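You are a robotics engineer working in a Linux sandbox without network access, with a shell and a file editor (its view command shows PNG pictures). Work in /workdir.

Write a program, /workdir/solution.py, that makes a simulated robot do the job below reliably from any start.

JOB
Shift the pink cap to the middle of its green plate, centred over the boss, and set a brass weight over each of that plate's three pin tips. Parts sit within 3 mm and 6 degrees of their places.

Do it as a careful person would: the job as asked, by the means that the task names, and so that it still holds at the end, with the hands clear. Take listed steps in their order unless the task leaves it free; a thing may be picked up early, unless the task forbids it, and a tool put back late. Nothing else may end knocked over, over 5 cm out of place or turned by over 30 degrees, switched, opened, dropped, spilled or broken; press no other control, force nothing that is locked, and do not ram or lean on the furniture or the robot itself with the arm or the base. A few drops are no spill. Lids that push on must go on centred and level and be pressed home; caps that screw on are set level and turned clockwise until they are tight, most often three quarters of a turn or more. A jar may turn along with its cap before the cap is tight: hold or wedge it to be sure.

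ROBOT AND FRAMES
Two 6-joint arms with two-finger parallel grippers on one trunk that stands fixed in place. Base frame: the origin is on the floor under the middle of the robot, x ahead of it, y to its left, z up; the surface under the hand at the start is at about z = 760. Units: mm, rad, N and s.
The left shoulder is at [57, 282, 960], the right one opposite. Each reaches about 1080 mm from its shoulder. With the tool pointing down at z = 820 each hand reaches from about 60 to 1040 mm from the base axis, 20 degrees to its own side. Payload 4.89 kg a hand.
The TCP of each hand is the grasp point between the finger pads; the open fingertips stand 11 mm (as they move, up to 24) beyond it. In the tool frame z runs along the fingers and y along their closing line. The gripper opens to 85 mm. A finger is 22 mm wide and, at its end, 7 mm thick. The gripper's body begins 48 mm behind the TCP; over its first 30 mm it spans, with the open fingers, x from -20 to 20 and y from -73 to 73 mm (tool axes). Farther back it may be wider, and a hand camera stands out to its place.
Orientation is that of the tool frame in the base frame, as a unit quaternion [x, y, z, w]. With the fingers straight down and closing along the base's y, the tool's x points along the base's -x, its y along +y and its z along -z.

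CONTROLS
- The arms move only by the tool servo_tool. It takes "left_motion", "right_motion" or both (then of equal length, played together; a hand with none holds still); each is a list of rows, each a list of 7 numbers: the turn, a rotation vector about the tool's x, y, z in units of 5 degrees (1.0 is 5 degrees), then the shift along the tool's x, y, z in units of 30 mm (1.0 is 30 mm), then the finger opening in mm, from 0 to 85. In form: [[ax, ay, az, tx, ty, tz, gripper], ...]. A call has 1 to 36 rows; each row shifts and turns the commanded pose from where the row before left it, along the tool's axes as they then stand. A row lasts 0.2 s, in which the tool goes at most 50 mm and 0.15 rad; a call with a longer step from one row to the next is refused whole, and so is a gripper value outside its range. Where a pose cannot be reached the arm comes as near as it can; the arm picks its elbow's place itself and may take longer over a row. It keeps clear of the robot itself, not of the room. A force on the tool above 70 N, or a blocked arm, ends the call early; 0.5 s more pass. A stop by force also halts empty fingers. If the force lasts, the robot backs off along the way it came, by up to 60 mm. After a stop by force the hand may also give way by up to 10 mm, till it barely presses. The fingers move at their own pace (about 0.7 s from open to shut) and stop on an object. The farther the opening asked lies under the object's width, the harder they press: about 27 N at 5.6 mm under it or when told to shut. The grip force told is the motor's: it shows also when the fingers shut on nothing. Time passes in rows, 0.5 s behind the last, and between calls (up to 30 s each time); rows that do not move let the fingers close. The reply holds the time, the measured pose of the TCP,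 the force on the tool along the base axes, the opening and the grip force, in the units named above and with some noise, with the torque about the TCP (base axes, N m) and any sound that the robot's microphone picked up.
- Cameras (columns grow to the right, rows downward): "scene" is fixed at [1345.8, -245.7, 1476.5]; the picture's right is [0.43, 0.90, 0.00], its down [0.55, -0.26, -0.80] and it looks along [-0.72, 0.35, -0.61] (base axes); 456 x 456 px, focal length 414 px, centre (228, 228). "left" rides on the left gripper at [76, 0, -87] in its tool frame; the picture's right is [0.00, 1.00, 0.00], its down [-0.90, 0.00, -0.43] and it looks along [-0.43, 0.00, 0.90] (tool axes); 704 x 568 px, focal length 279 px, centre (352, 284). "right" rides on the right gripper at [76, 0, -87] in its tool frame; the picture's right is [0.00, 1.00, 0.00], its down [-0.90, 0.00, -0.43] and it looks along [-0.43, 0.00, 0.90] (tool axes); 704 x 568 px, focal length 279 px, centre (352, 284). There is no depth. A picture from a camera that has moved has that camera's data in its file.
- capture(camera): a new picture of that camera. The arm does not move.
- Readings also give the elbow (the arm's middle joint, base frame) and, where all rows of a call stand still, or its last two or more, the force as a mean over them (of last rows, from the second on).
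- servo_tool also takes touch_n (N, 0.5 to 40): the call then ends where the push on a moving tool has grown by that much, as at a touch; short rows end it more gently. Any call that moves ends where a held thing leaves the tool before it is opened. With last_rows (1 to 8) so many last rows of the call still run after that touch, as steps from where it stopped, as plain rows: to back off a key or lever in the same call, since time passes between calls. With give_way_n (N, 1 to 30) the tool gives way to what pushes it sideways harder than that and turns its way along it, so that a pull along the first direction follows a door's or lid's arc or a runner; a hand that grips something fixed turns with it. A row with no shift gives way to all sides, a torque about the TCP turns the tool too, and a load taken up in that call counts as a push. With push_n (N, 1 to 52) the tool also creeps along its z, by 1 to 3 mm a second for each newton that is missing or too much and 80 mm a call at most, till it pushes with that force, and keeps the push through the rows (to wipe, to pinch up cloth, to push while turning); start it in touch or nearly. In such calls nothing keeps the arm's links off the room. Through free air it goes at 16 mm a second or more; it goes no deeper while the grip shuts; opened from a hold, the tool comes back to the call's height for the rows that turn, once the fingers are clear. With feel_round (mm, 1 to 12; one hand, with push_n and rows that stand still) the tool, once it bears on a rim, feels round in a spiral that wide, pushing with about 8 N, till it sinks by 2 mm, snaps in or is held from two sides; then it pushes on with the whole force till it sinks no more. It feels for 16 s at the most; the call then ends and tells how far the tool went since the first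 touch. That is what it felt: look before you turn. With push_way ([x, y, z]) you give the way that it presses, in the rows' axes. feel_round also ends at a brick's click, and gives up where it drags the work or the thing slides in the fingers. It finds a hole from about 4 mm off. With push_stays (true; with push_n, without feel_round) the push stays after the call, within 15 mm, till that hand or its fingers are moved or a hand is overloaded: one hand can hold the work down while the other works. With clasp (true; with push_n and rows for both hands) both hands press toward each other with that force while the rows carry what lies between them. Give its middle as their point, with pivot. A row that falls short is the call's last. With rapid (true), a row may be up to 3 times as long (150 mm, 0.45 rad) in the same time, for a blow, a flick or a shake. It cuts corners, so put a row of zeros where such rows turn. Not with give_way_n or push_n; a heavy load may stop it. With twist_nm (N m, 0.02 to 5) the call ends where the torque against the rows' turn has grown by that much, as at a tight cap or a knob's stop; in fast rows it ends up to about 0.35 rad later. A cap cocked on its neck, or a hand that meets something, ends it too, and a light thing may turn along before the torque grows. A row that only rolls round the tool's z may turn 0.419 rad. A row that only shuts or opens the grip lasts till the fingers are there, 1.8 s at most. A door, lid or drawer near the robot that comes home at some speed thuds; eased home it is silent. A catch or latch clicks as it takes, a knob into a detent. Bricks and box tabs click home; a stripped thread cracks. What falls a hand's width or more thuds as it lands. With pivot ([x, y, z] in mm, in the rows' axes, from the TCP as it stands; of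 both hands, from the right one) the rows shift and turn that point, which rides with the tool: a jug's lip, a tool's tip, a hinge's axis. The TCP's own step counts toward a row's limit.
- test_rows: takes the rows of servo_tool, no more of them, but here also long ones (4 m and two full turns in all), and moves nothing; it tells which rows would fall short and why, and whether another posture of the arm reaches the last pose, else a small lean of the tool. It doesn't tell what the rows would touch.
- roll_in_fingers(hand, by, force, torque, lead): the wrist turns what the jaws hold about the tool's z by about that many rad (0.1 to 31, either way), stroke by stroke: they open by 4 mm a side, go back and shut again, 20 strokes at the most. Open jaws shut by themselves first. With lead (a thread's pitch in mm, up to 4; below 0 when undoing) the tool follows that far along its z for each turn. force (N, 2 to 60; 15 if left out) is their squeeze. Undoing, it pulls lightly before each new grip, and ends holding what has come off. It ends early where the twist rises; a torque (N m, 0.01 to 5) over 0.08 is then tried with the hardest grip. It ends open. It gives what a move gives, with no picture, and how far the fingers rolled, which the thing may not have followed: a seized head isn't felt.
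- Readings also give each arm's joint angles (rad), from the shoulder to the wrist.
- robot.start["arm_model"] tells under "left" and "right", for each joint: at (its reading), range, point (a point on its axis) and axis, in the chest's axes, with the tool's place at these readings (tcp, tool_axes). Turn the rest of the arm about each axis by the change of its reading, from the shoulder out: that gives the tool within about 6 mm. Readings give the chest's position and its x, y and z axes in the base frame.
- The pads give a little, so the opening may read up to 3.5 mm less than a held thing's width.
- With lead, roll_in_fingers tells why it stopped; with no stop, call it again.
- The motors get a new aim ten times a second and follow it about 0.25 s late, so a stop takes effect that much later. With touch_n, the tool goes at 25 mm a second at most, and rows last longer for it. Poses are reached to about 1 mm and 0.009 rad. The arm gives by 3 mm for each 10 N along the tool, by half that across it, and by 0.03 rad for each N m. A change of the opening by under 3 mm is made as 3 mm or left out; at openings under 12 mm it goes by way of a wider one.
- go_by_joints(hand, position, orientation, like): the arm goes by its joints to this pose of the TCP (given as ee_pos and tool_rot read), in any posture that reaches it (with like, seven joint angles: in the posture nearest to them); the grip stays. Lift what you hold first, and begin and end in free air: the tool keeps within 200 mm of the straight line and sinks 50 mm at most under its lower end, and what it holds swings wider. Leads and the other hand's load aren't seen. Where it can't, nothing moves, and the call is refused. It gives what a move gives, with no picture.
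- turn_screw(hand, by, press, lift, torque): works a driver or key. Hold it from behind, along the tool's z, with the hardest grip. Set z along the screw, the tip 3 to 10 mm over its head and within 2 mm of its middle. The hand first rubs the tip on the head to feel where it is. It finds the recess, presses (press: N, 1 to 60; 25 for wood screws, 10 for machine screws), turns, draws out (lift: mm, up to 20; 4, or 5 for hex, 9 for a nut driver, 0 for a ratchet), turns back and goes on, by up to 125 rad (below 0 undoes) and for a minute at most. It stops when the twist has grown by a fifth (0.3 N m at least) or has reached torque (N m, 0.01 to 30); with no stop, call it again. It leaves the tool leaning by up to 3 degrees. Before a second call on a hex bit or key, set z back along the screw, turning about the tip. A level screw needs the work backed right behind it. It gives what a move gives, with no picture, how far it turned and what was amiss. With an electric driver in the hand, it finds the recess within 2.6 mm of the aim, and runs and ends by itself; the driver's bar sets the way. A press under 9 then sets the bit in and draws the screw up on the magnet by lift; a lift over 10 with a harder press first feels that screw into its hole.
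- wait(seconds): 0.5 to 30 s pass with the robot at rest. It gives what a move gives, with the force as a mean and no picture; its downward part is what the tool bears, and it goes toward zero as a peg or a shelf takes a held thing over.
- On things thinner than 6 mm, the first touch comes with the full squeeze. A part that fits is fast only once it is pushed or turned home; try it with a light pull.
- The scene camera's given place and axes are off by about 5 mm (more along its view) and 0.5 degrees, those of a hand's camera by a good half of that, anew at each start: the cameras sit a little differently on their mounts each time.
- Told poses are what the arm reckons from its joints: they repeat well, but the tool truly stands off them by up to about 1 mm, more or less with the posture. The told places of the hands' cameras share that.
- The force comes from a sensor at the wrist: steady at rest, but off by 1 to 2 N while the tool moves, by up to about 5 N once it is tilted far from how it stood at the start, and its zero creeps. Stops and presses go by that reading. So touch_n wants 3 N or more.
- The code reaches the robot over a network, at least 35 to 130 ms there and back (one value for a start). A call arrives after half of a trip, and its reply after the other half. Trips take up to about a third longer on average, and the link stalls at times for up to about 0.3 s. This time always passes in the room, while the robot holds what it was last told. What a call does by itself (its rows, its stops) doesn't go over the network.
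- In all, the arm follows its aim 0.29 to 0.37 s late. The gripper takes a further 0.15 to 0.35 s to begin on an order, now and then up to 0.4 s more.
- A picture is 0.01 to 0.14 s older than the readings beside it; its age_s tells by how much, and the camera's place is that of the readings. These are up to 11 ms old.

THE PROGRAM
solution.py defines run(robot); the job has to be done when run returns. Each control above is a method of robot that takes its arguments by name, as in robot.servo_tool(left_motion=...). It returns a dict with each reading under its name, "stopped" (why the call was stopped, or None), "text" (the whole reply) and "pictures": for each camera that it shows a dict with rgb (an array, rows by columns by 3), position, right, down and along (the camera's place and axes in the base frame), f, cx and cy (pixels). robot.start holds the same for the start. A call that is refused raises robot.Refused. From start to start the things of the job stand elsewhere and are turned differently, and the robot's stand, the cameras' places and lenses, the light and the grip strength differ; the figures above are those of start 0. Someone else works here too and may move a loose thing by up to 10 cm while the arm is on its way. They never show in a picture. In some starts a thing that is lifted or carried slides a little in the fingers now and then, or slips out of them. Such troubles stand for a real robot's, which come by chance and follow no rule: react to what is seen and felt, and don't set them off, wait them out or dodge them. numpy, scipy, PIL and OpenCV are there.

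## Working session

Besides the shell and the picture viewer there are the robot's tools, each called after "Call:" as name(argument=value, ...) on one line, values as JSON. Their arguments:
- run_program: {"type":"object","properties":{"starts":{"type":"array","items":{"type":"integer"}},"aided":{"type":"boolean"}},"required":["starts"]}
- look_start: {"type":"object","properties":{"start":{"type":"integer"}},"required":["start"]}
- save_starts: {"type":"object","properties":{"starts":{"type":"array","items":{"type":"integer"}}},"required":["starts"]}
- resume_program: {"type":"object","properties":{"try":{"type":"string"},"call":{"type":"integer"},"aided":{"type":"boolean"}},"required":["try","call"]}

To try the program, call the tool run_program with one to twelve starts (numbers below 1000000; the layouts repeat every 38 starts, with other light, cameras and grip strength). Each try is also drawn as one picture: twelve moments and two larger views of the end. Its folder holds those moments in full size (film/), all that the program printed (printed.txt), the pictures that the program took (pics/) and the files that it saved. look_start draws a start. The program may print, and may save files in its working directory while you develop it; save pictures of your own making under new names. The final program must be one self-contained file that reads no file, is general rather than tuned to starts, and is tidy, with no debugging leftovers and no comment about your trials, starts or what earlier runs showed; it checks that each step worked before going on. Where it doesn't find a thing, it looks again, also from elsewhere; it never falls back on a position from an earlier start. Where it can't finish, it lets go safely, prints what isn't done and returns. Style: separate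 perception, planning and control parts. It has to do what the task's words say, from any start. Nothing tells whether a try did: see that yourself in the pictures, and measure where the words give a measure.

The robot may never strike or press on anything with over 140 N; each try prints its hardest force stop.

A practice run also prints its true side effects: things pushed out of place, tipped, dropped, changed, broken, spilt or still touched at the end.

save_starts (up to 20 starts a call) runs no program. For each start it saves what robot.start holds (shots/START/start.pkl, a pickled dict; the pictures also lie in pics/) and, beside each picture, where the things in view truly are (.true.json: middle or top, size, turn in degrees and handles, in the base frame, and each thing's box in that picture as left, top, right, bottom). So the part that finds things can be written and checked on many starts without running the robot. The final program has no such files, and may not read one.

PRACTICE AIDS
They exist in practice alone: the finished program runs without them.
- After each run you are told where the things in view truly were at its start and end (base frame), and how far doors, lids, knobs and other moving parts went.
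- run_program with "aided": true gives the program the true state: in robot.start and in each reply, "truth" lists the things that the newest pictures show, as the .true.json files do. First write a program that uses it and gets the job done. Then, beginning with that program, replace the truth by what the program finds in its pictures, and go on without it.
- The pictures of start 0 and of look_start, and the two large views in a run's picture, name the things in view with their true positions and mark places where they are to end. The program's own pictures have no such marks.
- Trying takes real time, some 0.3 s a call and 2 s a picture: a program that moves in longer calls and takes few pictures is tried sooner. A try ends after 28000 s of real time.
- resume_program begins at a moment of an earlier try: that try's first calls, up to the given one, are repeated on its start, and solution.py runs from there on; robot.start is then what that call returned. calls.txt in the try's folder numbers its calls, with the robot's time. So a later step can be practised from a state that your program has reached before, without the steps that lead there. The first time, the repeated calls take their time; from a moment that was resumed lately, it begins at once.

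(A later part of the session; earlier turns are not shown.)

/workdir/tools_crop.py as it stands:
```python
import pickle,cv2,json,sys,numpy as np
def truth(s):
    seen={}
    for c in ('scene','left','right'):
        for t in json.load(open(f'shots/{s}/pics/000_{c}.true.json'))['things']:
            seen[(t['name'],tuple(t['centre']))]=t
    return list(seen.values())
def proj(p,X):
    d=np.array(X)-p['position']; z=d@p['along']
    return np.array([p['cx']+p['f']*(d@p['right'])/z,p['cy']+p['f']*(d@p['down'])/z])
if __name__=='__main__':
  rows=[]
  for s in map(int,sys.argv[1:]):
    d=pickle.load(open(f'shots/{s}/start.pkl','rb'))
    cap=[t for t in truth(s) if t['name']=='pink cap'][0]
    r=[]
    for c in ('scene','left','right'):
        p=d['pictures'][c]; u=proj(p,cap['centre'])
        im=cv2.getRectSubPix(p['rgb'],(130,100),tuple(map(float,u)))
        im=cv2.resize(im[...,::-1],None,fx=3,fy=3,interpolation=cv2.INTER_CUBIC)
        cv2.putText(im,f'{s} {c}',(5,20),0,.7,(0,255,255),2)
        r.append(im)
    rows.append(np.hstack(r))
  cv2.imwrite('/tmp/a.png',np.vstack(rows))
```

View /tmp/a.png

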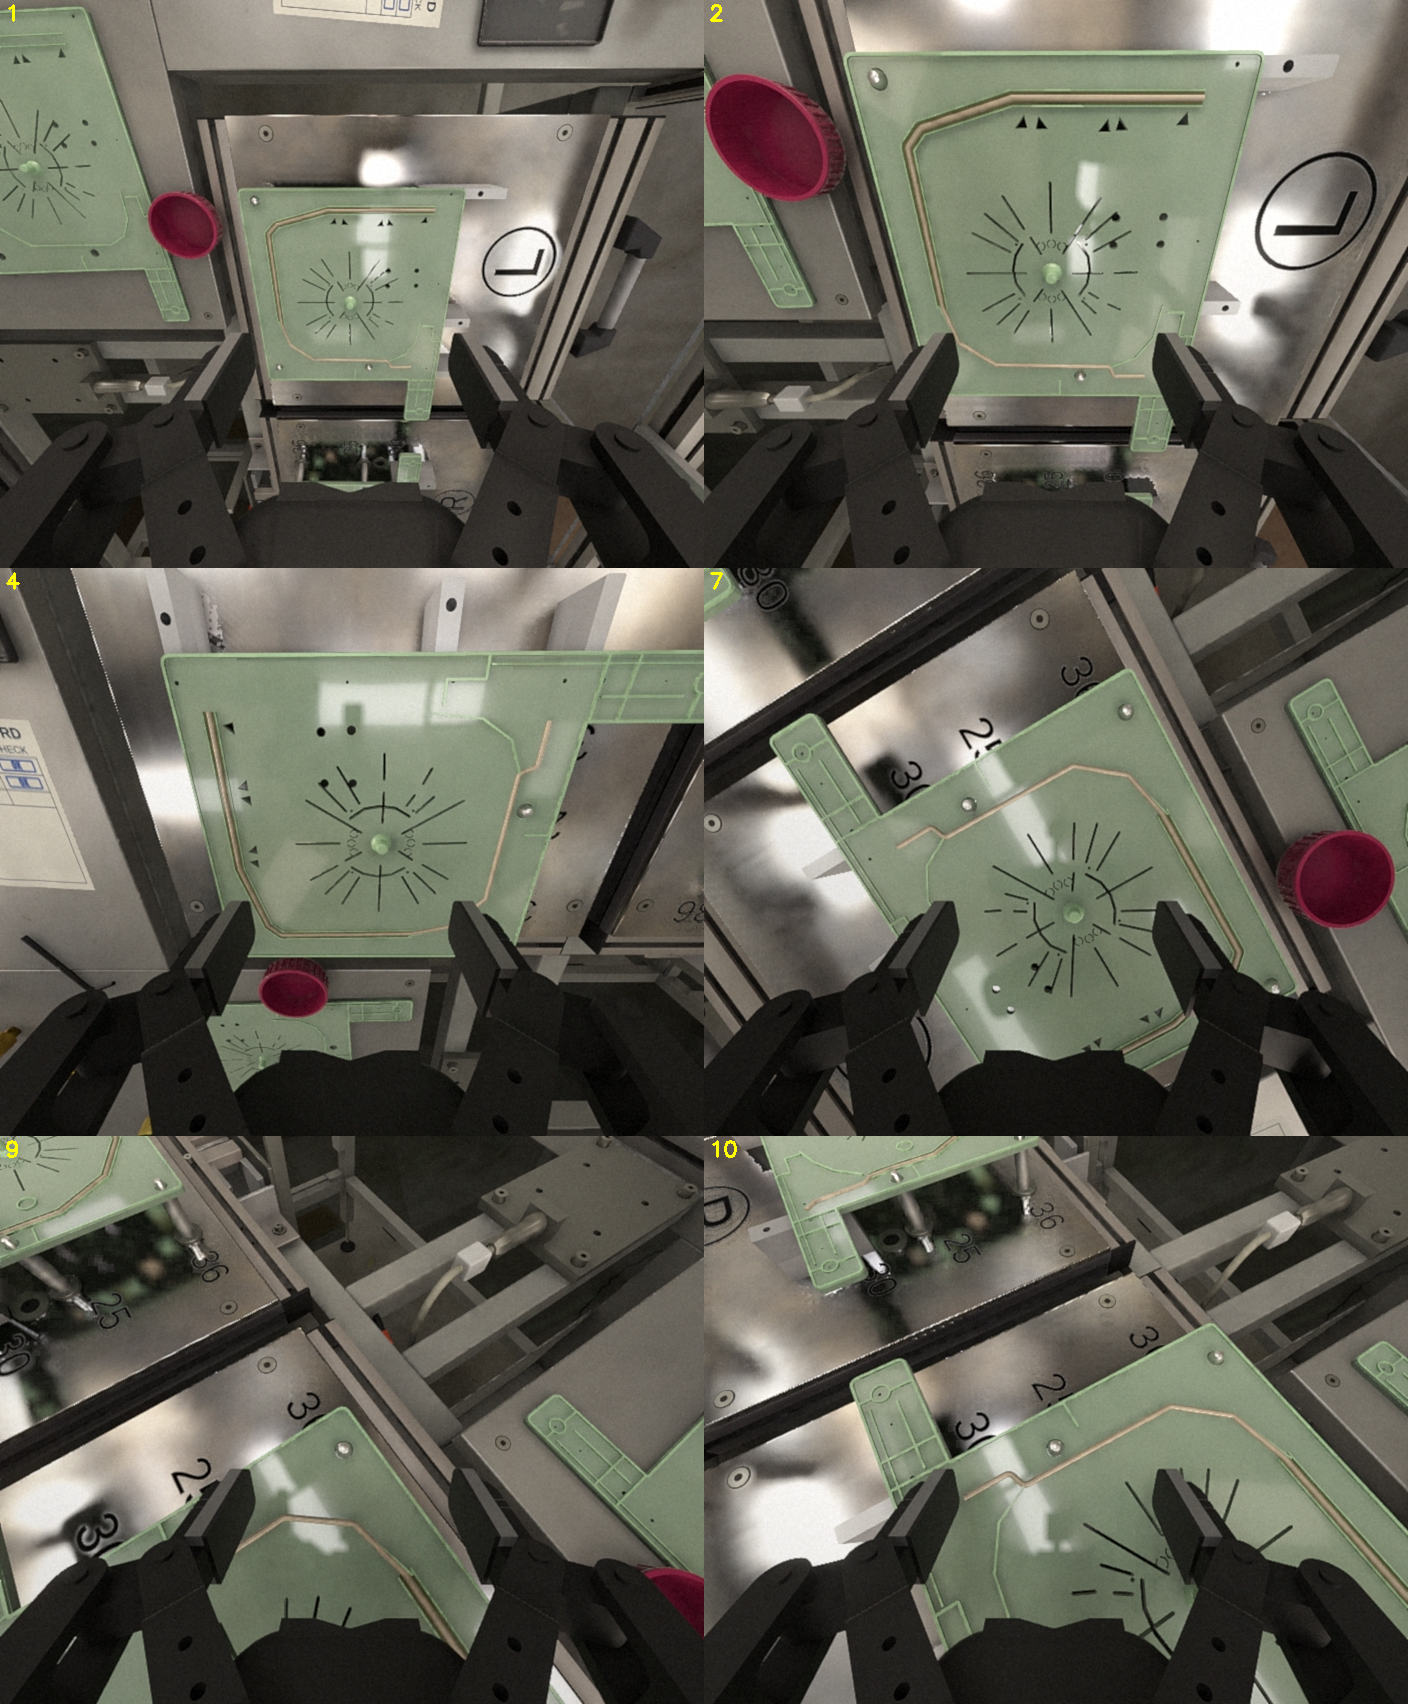

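```bash
cd /workdir; cat > dev/rect.py <<'E'
import pickle,cv2,numpy as np,sys
def L(d,n): return list(pickle.load(open(f'{d}/cap_{n}.pkl','rb'))['pictures'].values())[0]
def rect(p,x0,x1,y0,y1,res,z=802):
    xs,ys=np.meshgrid(np.arange(x0,x1,res),np.arange(y0,y1,res),indexing='ij')
    X=np.stack([xs,ys,np.full_like(xs,z)],-1)-p['position']
    zz=X@p['along']
    return cv2.remap(p['rgb'],(p['cx']+p['f']*(X@p['right'])/zz-.5).astype('f4'),(p['cy']+p['f']*(X@p['down'])/zz-.5).astype('f4'),cv2.INTER_CUBIC)
if __name__=='__main__':
    p=L('runs/005_start37',4)
    print({k:v for k,v in p.items() if k!='rgb'})
    cx,cy=876,176
    im=rect(p,cx-135,cx+135,cy-125,cy+125,.2)[...,::-1].copy()
    for t in range(-120,121,20):
        cv2.putText(im,str(t),(0,int((t+135)*5)+4),0,.4,(0,255,255),1); cv2.putText(im,str(t),(int((t+125)*5)-10,12),0,.4,(0,255,255),1)
    cv2.imwrite('/tmp/a.png',im)
E
python3 dev/rect.py
```

```text
{'position': array([860.5, 253.3, 987.6]), 'right': array([ 1.    , -0.0015, -0.0018]), 'down': array([-6.000e-04, -9.039e-01,  4.279e-01]), 'along': array([-0.0023, -0.4279, -0.9039]), 'f': 278.9, 'cx': 352.0, 'cy': 284.0, 'age_s': 0.112}
```

View /tmp/a.png

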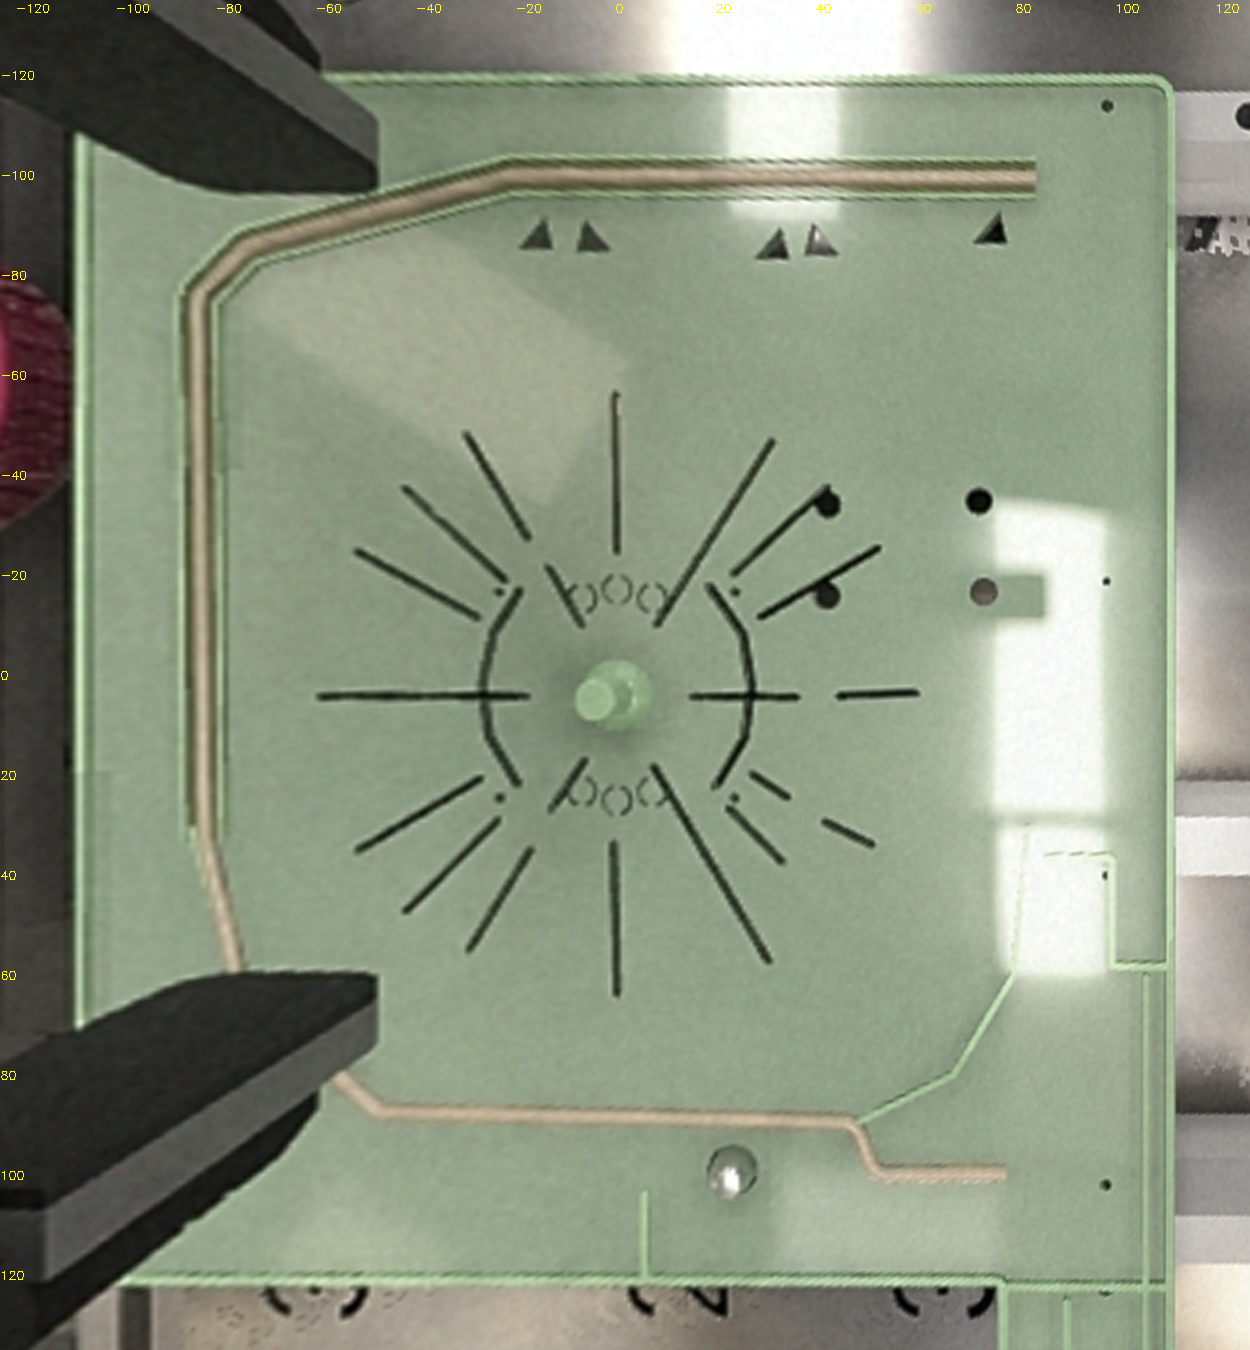

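```bash
cd /workdir; cat > dev/platefit.py <<'E'
import pickle,cv2,numpy as np,sys,json
from scipy.spatial.transform import Rotation as Rot
from scipy.ndimage import gaussian_filter1d, map_coordinates
from scipy.optimize import least_squares
from scipy.sparse import lil_matrix
np.set_printoptions(suppress=True,precision=2,linewidth=200)
px=lambda u,v:[(v-695)/5,(u-617)/5]
slots=[(615,393,617,553),(466,433,529,540),(548,567,570,604),(403,486,505,580),(356,550,479,618),(318,697,470,697),(357,851,483,777),(404,912,499,820),(469,951,532,849),(613,842,617,996),(680,810,770,962),(728,808,783,862),(752,773,789,798),(823,822,874,845),(691,696,740,697),(838,696,918,692),(760,618,880,547),(733,574,810,502),(680,587,773,440)]
bead=[(1025,178,520,176),(500,179,257,244),(240,254,205,290),(198,307,203,830),(205,850,237,975),(290,1040,370,1104),(388,1110,845,1123),(886,1172,1000,1173)]
edge=[(1150,73,100,73),(76,100,76,1260),(100,1285,980,1285),(1174,1260,1174,100)]
F=[(k,[*px(a,b),*px(c,d),z]) for k,S,z in((0,slots,0),(1,bead,1.5),(2,edge,1)) for a,b,c,d in S]
pins=np.array([[-115,-95,5.],[95,-95,5],[95,23,5]])
def model(F,pins):
    P=[];N=[];K=[];I=[];T=[]
    for i,(k,(a,b,c,d,z)) in enumerate(F):
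        Ln=np.hypot(c-a,d-b); t=np.linspace(1/Ln,1-1/Ln,max(3,int(Ln/3)))
        n=np.array([d-b,a-c,0])/Ln
        for u in t: P.append([a+(c-a)*u,b+(d-b)*u,z]);N.append(n);K.append(k);I.append(i);T.append(u)
    for j,(x,y,r) in enumerate(pins):
        for a in np.arange(16)*np.pi/8:
            n=np.array([np.cos(a),np.sin(a),0]);P.append([x,y,0]+r*n);N.append(-n);K.append(2);I.append(len(F)+j);T.append(a)
    return map(np.array,(P,N,K,I,T))
def L(d,n): return list(pickle.load(open(f'{d}/cap_{n}.pkl','rb'))['pictures'].values())[0]
def cam(p,*cs):
    R=np.column_stack([p['right'],p['down'],p['along']]);t=p['position']
    for c in cs: t=t+R@c[:3]; R=R@Rot.from_rotvec(np.radians(c[3:])).as_matrix()
    return t,R
def proj(p,C,X):
    q=(X-C[0])@C[1]; return q[...,:2]/q[...,2:]*p['f']+[p['cx'],p['cy']]
def world(pl,X): return X@Rot.from_euler('z',pl[3],degrees=True).as_matrix().T+pl[:3]
def trace(p,C,pl,P,N,K,reach):
    st=.25; s=np.arange(-reach-3,reach+3+1e-6,st)
    uv=proj(p,C,world(pl,P[:,None]+s[None,:,None]*N[:,None]))
    rgb=cv2.remap(p['rgb'].astype('f4'),(uv[...,0]-.5).astype('f4'),(uv[...,1]-.5).astype('f4'),cv2.INTER_LINEAR)+4
    R,G,B=np.moveaxis(np.log(rgb),-1,0); green=G-(R+B)/2
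    resp=np.where(K[:,None]==0,gaussian_filter1d(G,.8/st,order=2)*(.8/st)**2,np.where(K[:,None]==1,gaussian_filter1d(G-R,1.2/st,order=2)*(1.2/st)**2*6,-gaussian_filter1d(green,.6/st,order=1)*.6/st*5))
    m=int(3/st); r=resp[:,m:-m]; j=r.argmax(1); i=np.arange(len(P)); ok=(j>0)&(j<r.shape[1]-1); j=j+m
    a,b,c=resp[i,j-1],resp[i,j],resp[i,j+1]; off=s[j]+st*np.clip((a-c)/(2*(a-2*b+c)-1e-9),-1,1)
    ok&=(b>.08)&(green[i,j-m+2]>.05)&((green[i,j+m-2]>.05)|(K>0))&(G[i,j-m+2]>4)&(G[i,j+m-2]>4)
    ok&=(uv.min(1)>2).all(1)&(uv.max(1)<[702,566]).all(1)
    ok&=(K<2)|(np.einsum('ij,ij->i',C[0]-world(pl,P),N)<.3*(C[0][2]-pl[2]))
    return ok,proj(p,C,world(pl,P+off[:,None]*N)),b
if __name__=='__main__':
  runs=[('runs/005_start36',range(1,15),[880,226,802,0]),('runs/005_start37',range(1,15),[880,176,802,0])]
  views=[(r,L(d,n)) for r,(d,ns,_) in enumerate(runs) for n in ns]
  pl=np.array([x[2] for x in runs],float); cal=np.zeros((len(runs),6)); ev=np.zeros((len(views),6))
  for it,reach in enumerate([7,4,2.5,2,1.5,1.5]):
    P,N,K,I,T=model(F,pins); Tn=np.cross(N,[0,0,1])
    obs=[trace(p,cam(p,cal[r],ev[v]),pl[r],P,N,K,reach) for v,(r,p) in enumerate(views)]
    nf=len(F)+3; free=it>=2
    def un(x):
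        a=len(runs); return x[:4*a].reshape(a,4),x[4*a:10*a].reshape(a,6),x[10*a:10*a+6*len(views)].reshape(-1,6),x[10*a+6*len(views):].reshape(-1,3)
    def res(x):
        pl,cal,ev,df=un(x); d=df[I]; isp=I>=len(F)
        Q=P+np.where(isp[:,None],np.c_[d[:,:2],0*T]-N*d[:,2:],N*(d[:,0]*(1-T)+d[:,1]*T)[:,None]+np.c_[0*T,0*T,d[:,2]*(K>0)])
        out=[]
        for v,((r,p),(ok,uv,_)) in enumerate(zip(views,obs)):
            C=cam(p,cal[r],ev[v]); a=proj(p,C,world(pl[r],Q[ok])); t=proj(p,C,world(pl[r],Q[ok]+Tn[ok]))-a; t/=np.linalg.norm(t,axis=1)[:,None]
            e=uv[ok]-a; e=(e[:,0]*t[:,1]-e[:,1]*t[:,0])/.4; out.append(np.sign(e)*np.sqrt(np.log1p(e*e)))
        return np.concatenate(out+[(cal/[3,3,3,.3,.3,.3]).ravel(),(ev/[.4,.4,.4,.05,.05,.05]).ravel(),(df/(1. if free else .01)).ravel()])
    x0=np.r_[pl.ravel(),cal.ravel(),ev.ravel(),np.zeros(nf*3)]
    r=least_squares(res,x0,max_nfev=8,x_scale='jac'); pl,cal,ev,df=un(r.x)
    print(it,sum(o[0].sum() for o in obs),np.median(abs(r.fun))*.4,pl,cal,sep='\n')
    for i,(k,(a,b,c,d,z)) in enumerate(F):
        n=np.array([d-b,a-c])/np.hypot(c-a,d-b); F[i]=(k,[*([a,b]+n*df[i,0]),*([c,d]+n*df[i,1]),z+df[i,2]*(k>0)])
    pins=pins+df[len(F):]
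  print(ev); print(pins)
  for i,(k,f) in enumerate(F): print(k,np.round(f,1).tolist(),sum((o[0]&(I==i)).sum() for o in obs))
  pickle.dump((F,pins,pl,cal,ev),open('dev/plate.pkl','wb'))
  ims=[]
  for v in (1,8,9,17):
    r,p=views[v]; im=p['rgb'][...,::-1].copy(); ok,uv,_=obs[v]
    for q,k in zip(uv[ok],K[ok]): cv2.circle(im,tuple(map(int,q)),1,[(0,0,255),(255,0,0),(255,0,255)][k],-1)
    ims.append(im)
  cv2.imwrite('/tmp/a.png',np.vstack([np.hstack(ims[:2]),np.hstack(ims[2:])]))
E
time python3 dev/platefit.py
```

```text
0
10781
0.35937091420783807
[[880.27 223.6  804.44   0.09]
 [881.07 175.2  804.56   0.13]]
[[ 0.55 -0.58  1.32  0.03 -0.19 -0.  ]
 [ 1.17  0.46 -3.47  0.07  0.06 -0.26]]
1
11150
0.32137661906345044
[[880.18 223.56 804.47   0.1 ]
 [880.92 175.22 804.88   0.16]]
[[ 0.6  -0.5   1.21  0.05 -0.19  0.  ]
 [ 1.11  0.62 -3.83  0.09  0.05 -0.27]]
2
10806
0.20155524033246908
[[881.   223.47 802.02  -0.01]
 [881.7  175.12 802.43   0.09]]
[[ 0.74 -0.76  1.01  0.23 -0.26  0.1 ]
 [ 1.12  0.38 -4.07  0.26  0.02 -0.21]]
3
10949
0.20004674258273397
[[881.18 223.5  801.58   0.03]
 [881.84 175.16 802.05   0.14]]
[[ 0.65 -0.85  0.88  0.25 -0.25  0.07]
 [ 1.04  0.33 -4.25  0.28  0.03 -0.25]]
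4
10868
0.19291339301119334
[[881.2  223.53 801.56   0.07]
 [881.86 175.18 802.06   0.18]]
[[ 0.58 -0.9   0.8   0.24 -0.23  0.06]
 [ 1.03  0.31 -4.35  0.28  0.03 -0.25]]
5
10872
0.19324862457099623
[[881.21 223.54 801.58   0.07]
 [881.87 175.19 802.03   0.19]]
[[ 0.59 -0.92  0.76  0.23 -0.23  0.08]
 [ 1.06  0.28 -4.35  0.27  0.03 -0.25]]
[[-0.13  0.36  0.21  0.03 -0.01  0.01]
 [ 0.38 -0.18  0.11  0.06 -0.1  -0.06]
 [-0.04 -0.54 -0.14 -0.03 -0.01  0.03]
 [-0.05  0.11  0.15  0.04  0.02 -0.07]
 [ 0.01 -0.3  -0.44 -0.08  0.03  0.  ]
 [ 0.06  0.18 -0.42  0.06  0.05 -0.  ]
 [-0.39  0.28 -0.34  0.08  0.14 -0.  ]
 [-0.16 -0.31 -0.46 -0.   -0.02 -0.04]
 [-0.26 -0.54 -0.5  -0.   -0.03 -0.04]
 [ 0.06  0.28  0.18 -0.1  -0.06  0.09]
 [-0.    0.36  0.56  0.    0.02  0.08]
 [-0.05 -0.01  0.24 -0.09  0.05 -0.02]
 [ 0.46  0.1   0.49 -0.03 -0.03  0.  ]
 [ 0.12  0.19  0.36  0.07 -0.04  0.02]
 [-0.07  0.58  0.17  0.04 -0.01  0.05]
 [ 0.32 -0.3  -0.14 -0.05 -0.1  -0.06]
 [-0.02 -0.4   0.21 -0.17  0.02 -0.  ]
 [-0.07  0.24 -0.21  0.04  0.08 -0.01]
 [ 0.1  -0.42 -0.12 -0.05  0.   -0.01]
 [ 0.4  -0.09 -0.26  0.01 -0.04 -0.04]
 [-0.28  0.39 -0.42  0.08  0.14  0.02]
 [-0.15 -0.25 -0.13  0.01 -0.02 -0.03]
 [-0.15 -0.38 -0.44 -0.   -0.01  0.02]
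 [-0.31  0.25 -0.15 -0.02  0.02 -0.03]
 [ 0.03  0.2   0.51  0.1  -0.04  0.06]
 [-0.15  0.18  0.19 -0.    0.03  0.  ]
 [ 0.31 -0.22  0.55 -0.01 -0.01 -0.  ]
 [ 0.05  0.21  0.15  0.02 -0.04  0.02]]
[[-115.33  -93.93    2.53]
 [  97.73  -94.24    2.99]
 [  97.47   24.26    3.26]]
0 [-60.4, -0.2, -28.4, 0.1, 0.0] 198
0 [-52.5, -30.1, -31.1, -17.5, 0.0] 171
0 [-25.7, -13.6, -18.3, -9.3, 0.0] 58
0 [-41.9, -42.7, -23.1, -22.3, 0.0] 193
0 [-29.0, -52.2, -15.5, -27.5, 0.0] 194
0 [0.1, -59.8, 0.1, -29.4, 0.0] 224
0 [31.1, -52.1, 16.3, -26.9, 0.0] 196
0 [43.5, -42.5, 24.8, -23.8, 0.0] 177
0 [51.1, -29.7, 30.7, -17.2, 0.0] 156
0 [29.4, -0.6, 60.2, 0.2, 0.0] 204
0 [23.0, 12.6, 53.4, 30.6, 0.0] 234
0 [22.4, 22.4, 33.3, 33.3, 0.0] 98
0 [15.6, 27.0, 20.5, 34.5, 0.0] 60
0 [25.1, 41.3, 30.0, 51.4, 0.0] 63
0 [0.2, 14.8, 0.2, 24.6, 0.0] 56
0 [0.0, 44.2, -0.5, 60.2, 0.0] 105
0 [-15.6, 28.5, -29.8, 52.5, 0.0] 164
0 [-24.3, 23.1, -38.6, 38.6, 0.0] 124
0 [-21.6, 12.6, -51.1, 31.1, 0.0] 201
1 [-105.0, 81.6, -105.4, -19.4, 0.9] 524
1 [-104.7, -23.8, -91.6, -72.4, 0.5] 274
1 [-89.6, -76.8, -81.8, -83.3, 0.7] 64
1 [-77.6, -84.3, 27.0, -83.4, 0.5] 811
1 [31.0, -82.6, 56.3, -77.1, 0.3] 217
1 [69.8, -66.1, 82.8, -50.2, 0.1] 151
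1 [84.8, -45.8, 86.7, 45.6, 0.3] 728
1 [97.2, 53.8, 97.3, 76.6, 0.3] 132
2 [-126.7, 106.6, -127.2, -103.4, 0.3] 896
2 [-119.0, -109.2, 113.0, -110.0, 1.6] 1485
2 [119.4, -103.4, 119.6, 72.6, 2.2] 1147
2 [113.0, 114.3, -119.0, 114.4, -0.1] 1070
real	1m10.208s
user	1m21.997s
sys	0m1.241s
```

View /tmp/a.png

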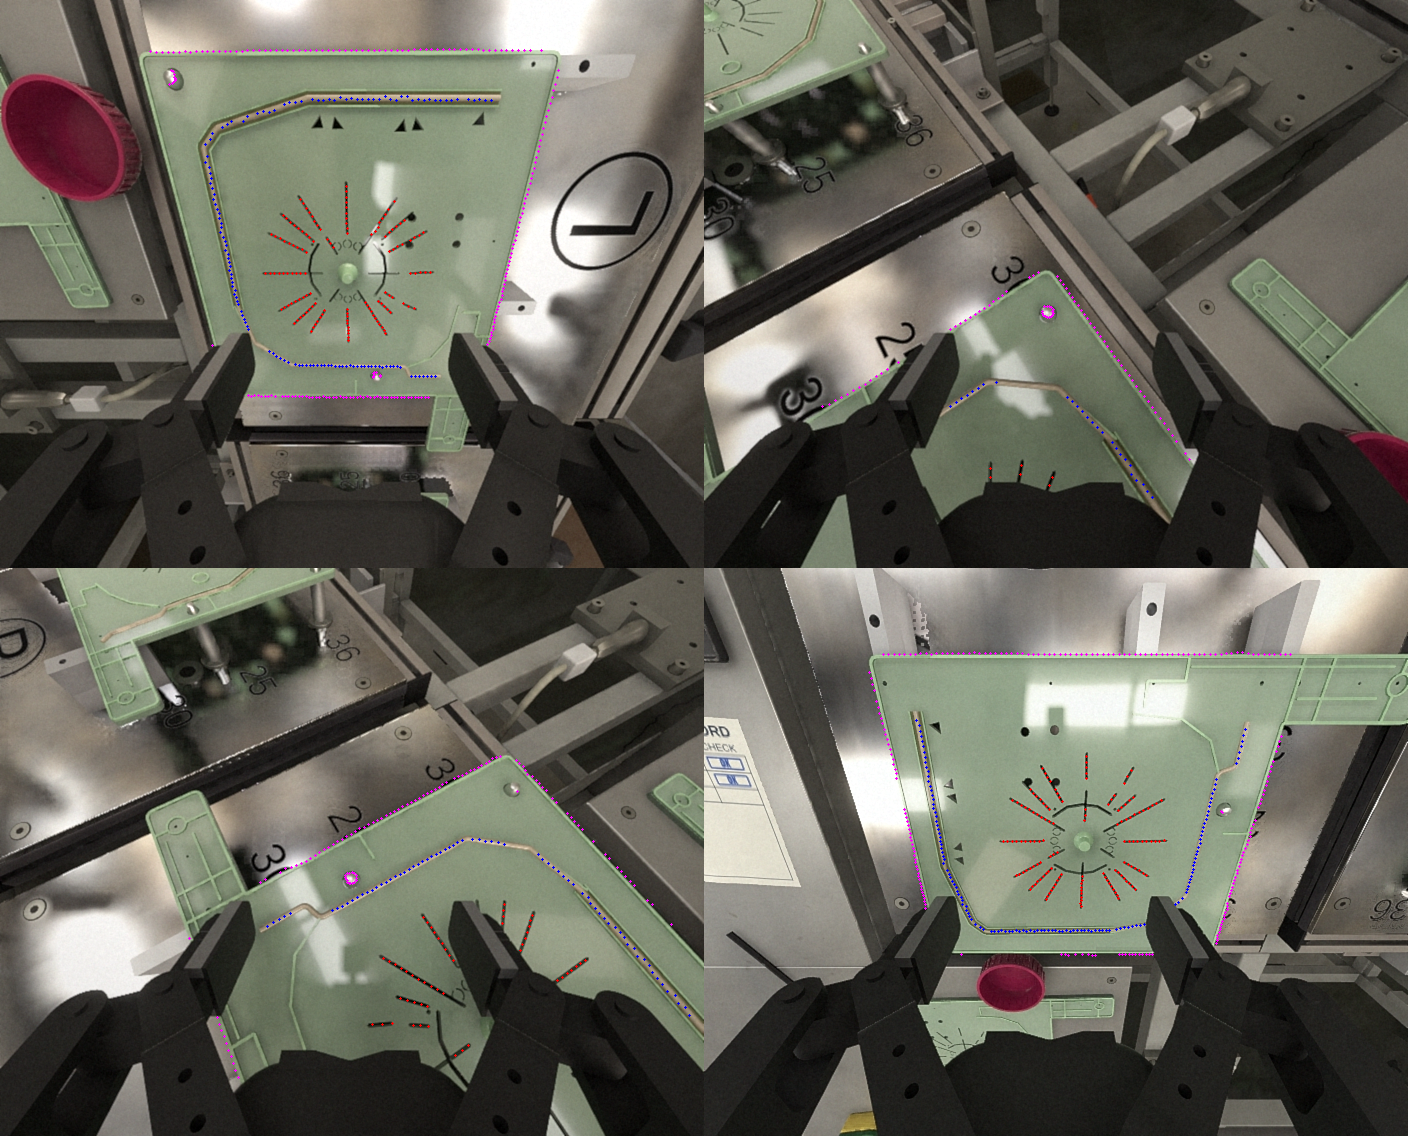

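```bash
cd /workdir; cat > dev/t2.py <<'E'
from platefit import *
F,pins,pl,cal,ev=pickle.load(open('dev/plate.pkl','rb'))
runs=['runs/005_start36','runs/005_start37']
rows=[]
for r in (0,1):
  for c,ns in [(pins[0],(2,3,11,12,13,6)),(pins[1],(7,8,9,10,12,13)),(pins[2],(4,7,8,10,12,13)),((0,0),(2,3,4,5,7,12))]:
    row=[]
    for n in ns:
        p=L(runs[r],n); C=cam(p,cal[r],ev[r*14+n-1])
        s=np.arange(-100,101)/10
        X=np.stack([*np.meshgrid(c[0]+s,c[1]+s,indexing='ij'),np.zeros((201,201))],-1)
        uv=proj(p,C,world(pl[r],X))-.5
        im=cv2.remap(p['rgb'],uv[...,0].astype('f4'),uv[...,1].astype('f4'),cv2.INTER_CUBIC)[...,::-1].copy()
        for a in np.arange(12)*np.pi/6: cv2.circle(im,(int(round(100+50*np.cos(a))),int(round(100+50*np.sin(a)))),1,(0,0,255),-1)
        cv2.circle(im,(100,100),1,(255,0,0),-1)
        d=(C[0]-world(pl[r],np.array([c[0],c[1],0]))); d=-d[:2]/d[2]*5
        cv2.circle(im,(int(100+d[1]*10),int(100+d[0]*10)),2,(255,0,255),-1)
        row.append(im)
    rows.append(np.hstack(row))
cv2.imwrite('/tmp/a.png',np.vstack(rows))
E
python3 dev/t2.py
```

```text
(no output)
```

View /tmp/a.png

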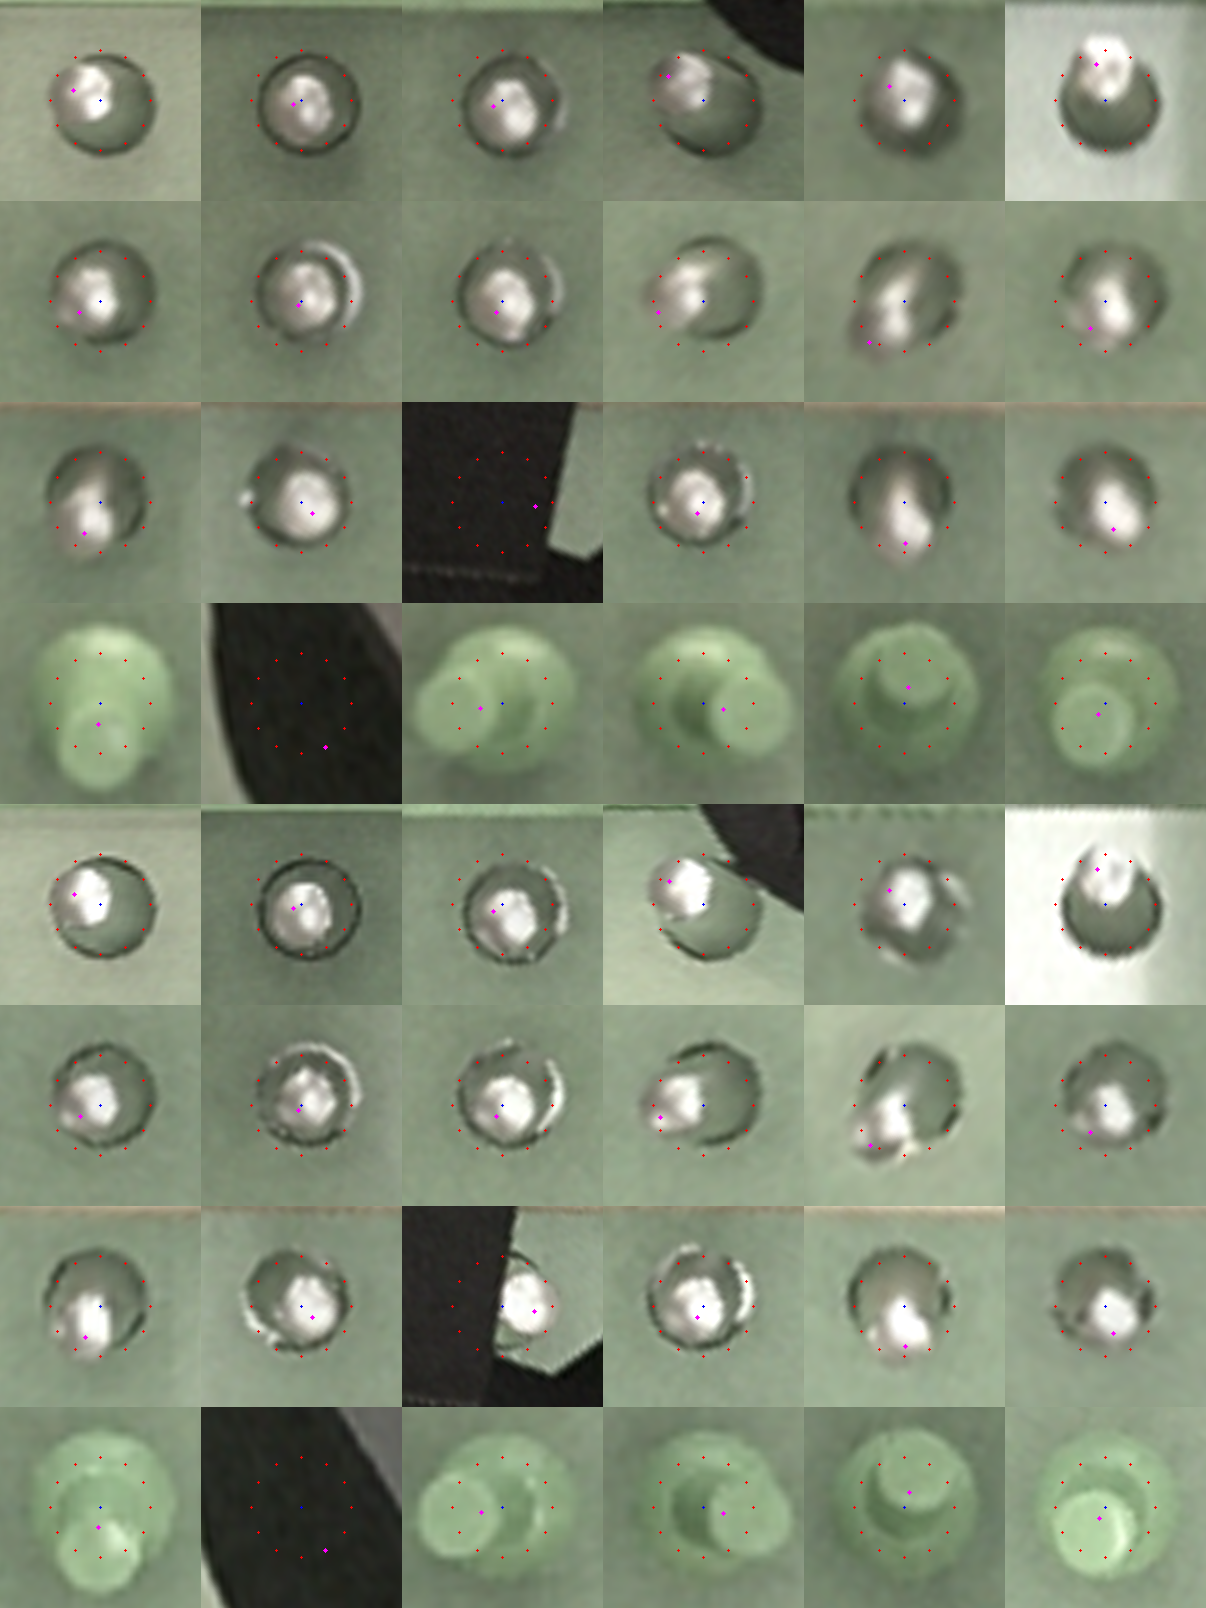

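```bash
cd /workdir; cat > dev/t3.py <<'E'
import pickle,cv2,numpy as np
from tools_crop import truth,proj
import sys
def feats(rgb):
    L=np.log(cv2.GaussianBlur(rgb.astype('f4'),(0,0),.7)+8)
    return L[...,0]-L[...,1],L[...,1]-L[...,2],L[...,0]
for name,r in (('pink cap',25),('brass weight',8),('rubber stamp',8)):
  print(name)
  A=[]
  for s in range(38):
    d=pickle.load(open(f'shots/{s}/start.pkl','rb'))
    for c in ('scene','left','right'):
        p=d['pictures'][c]; a,b,l=feats(p['rgb'])
        for t in json.load(open(f'shots/{s}/pics/000_{c}.true.json'))['things'] if (json:=__import__('json')) else 0:
            if t['name']==name and 'box' in t:
                u=proj(p,t['centre']); R=r*p['f']/np.linalg.norm(t['centre']-p['position'])
                m=np.zeros(a.shape,'u1'); cv2.circle(m,tuple(map(int,u)),max(1,int(R)),1,-1); m=m>0
                if m.sum()>3: A.append([*np.percentile(a[m],[10,50,90]),*np.percentile(b[m],[10,50,90]),np.exp(np.median(l[m]))])
  print(np.percentile(A,[5,15,50,85,97],axis=0).round(2))
A=[]
for s in range(38):
    d=pickle.load(open(f'shots/{s}/start.pkl','rb'))
    for c in ('scene','left','right'):
        a,b,l=feats(d['pictures'][c]['rgb']); m=l>4.6; A.append([np.median(a[m]),np.median(b[m])])
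print('bg',np.percentile(A,[0,5,50,95,100],axis=0).round(2))
ims=[]
for s,c in [(30,'scene'),(16,'scene'),(4,'scene'),(8,'right'),(6,'left'),(0,'right')]:
    p=pickle.load(open(f'shots/{s}/start.pkl','rb'))['pictures'][c]; a,b,l=feats(p['rgb'])
    im=(p['rgb'][...,::-1]*.5).astype('u1'); im[(a>.45)&(b<.05)]=(255,0,255); im[(b>.6)&(a>.1)&(a<.7)]=(0,255,255)
    ims.append(cv2.resize(im,(560,456)))
cv2.imwrite('/tmp/a.png',np.vstack([np.hstack(ims[:3]),np.hstack(ims[3:])]))
E
python3 dev/t3.py
```

```text
pink cap
[[ 3.0000e-02  9.0000e-02  7.5000e-01 -6.2000e-01 -4.8000e-01 -3.5000e-01
   1.0460e+02]
 [ 2.2000e-01  6.0000e-01  8.6000e-01 -5.4000e-01 -4.2000e-01 -2.4000e-01
   1.2085e+02]
 [ 5.8000e-01  8.8000e-01  1.0300e+00 -4.1000e-01 -3.2000e-01 -1.6000e-01
   1.6869e+02]
 [ 7.6000e-01  1.0600e+00  1.2100e+00 -2.9000e-01 -1.5000e-01 -4.0000e-02
   2.0337e+02]
 [ 9.9000e-01  1.1800e+00  1.3700e+00 -1.7000e-01  3.0000e-02  7.0000e-02
   2.2748e+02]]
brass weight
[[3.0000e-02 8.0000e-02 1.3000e-01 7.0000e-02 2.8000e-01 6.6000e-01
  8.8360e+01]
 [9.0000e-02 1.5000e-01 2.1000e-01 2.7000e-01 6.0000e-01 7.6000e-01
  1.0482e+02]
 [2.0000e-01 2.3000e-01 2.6000e-01 6.6000e-01 7.8000e-01 8.7000e-01
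  1.3797e+02]
 [2.4000e-01 2.6000e-01 2.9000e-01 7.6000e-01 8.5000e-01 9.6000e-01
  2.2224e+02]
 [2.6000e-01 2.9000e-01 3.2000e-01 8.2000e-01 8.9000e-01 1.0400e+00
  2.6036e+02]]
rubber stamp
[[1.6000e-01 2.4000e-01 2.7000e-01 1.4000e-01 2.8000e-01 3.7000e-01
  8.3400e+01]
 [2.1000e-01 2.8000e-01 3.0000e-01 2.3000e-01 3.8000e-01 4.2000e-01
  9.1050e+01]
 [2.8000e-01 3.1000e-01 3.3000e-01 3.6000e-01 4.2000e-01 4.6000e-01
  1.0989e+02]
 [3.2000e-01 3.4000e-01 3.6000e-01 4.1000e-01 4.5000e-01 5.0000e-01
  1.5232e+02]
 [3.4000e-01 3.7000e-01 3.8000e-01 4.7000e-01 4.9000e-01 5.5000e-01
  1.8705e+02]]
bg [[-0.08 -0.01]
 [-0.    0.01]
 [ 0.03  0.06]
 [ 0.09  0.1 ]
 [ 0.13  0.13]]
```

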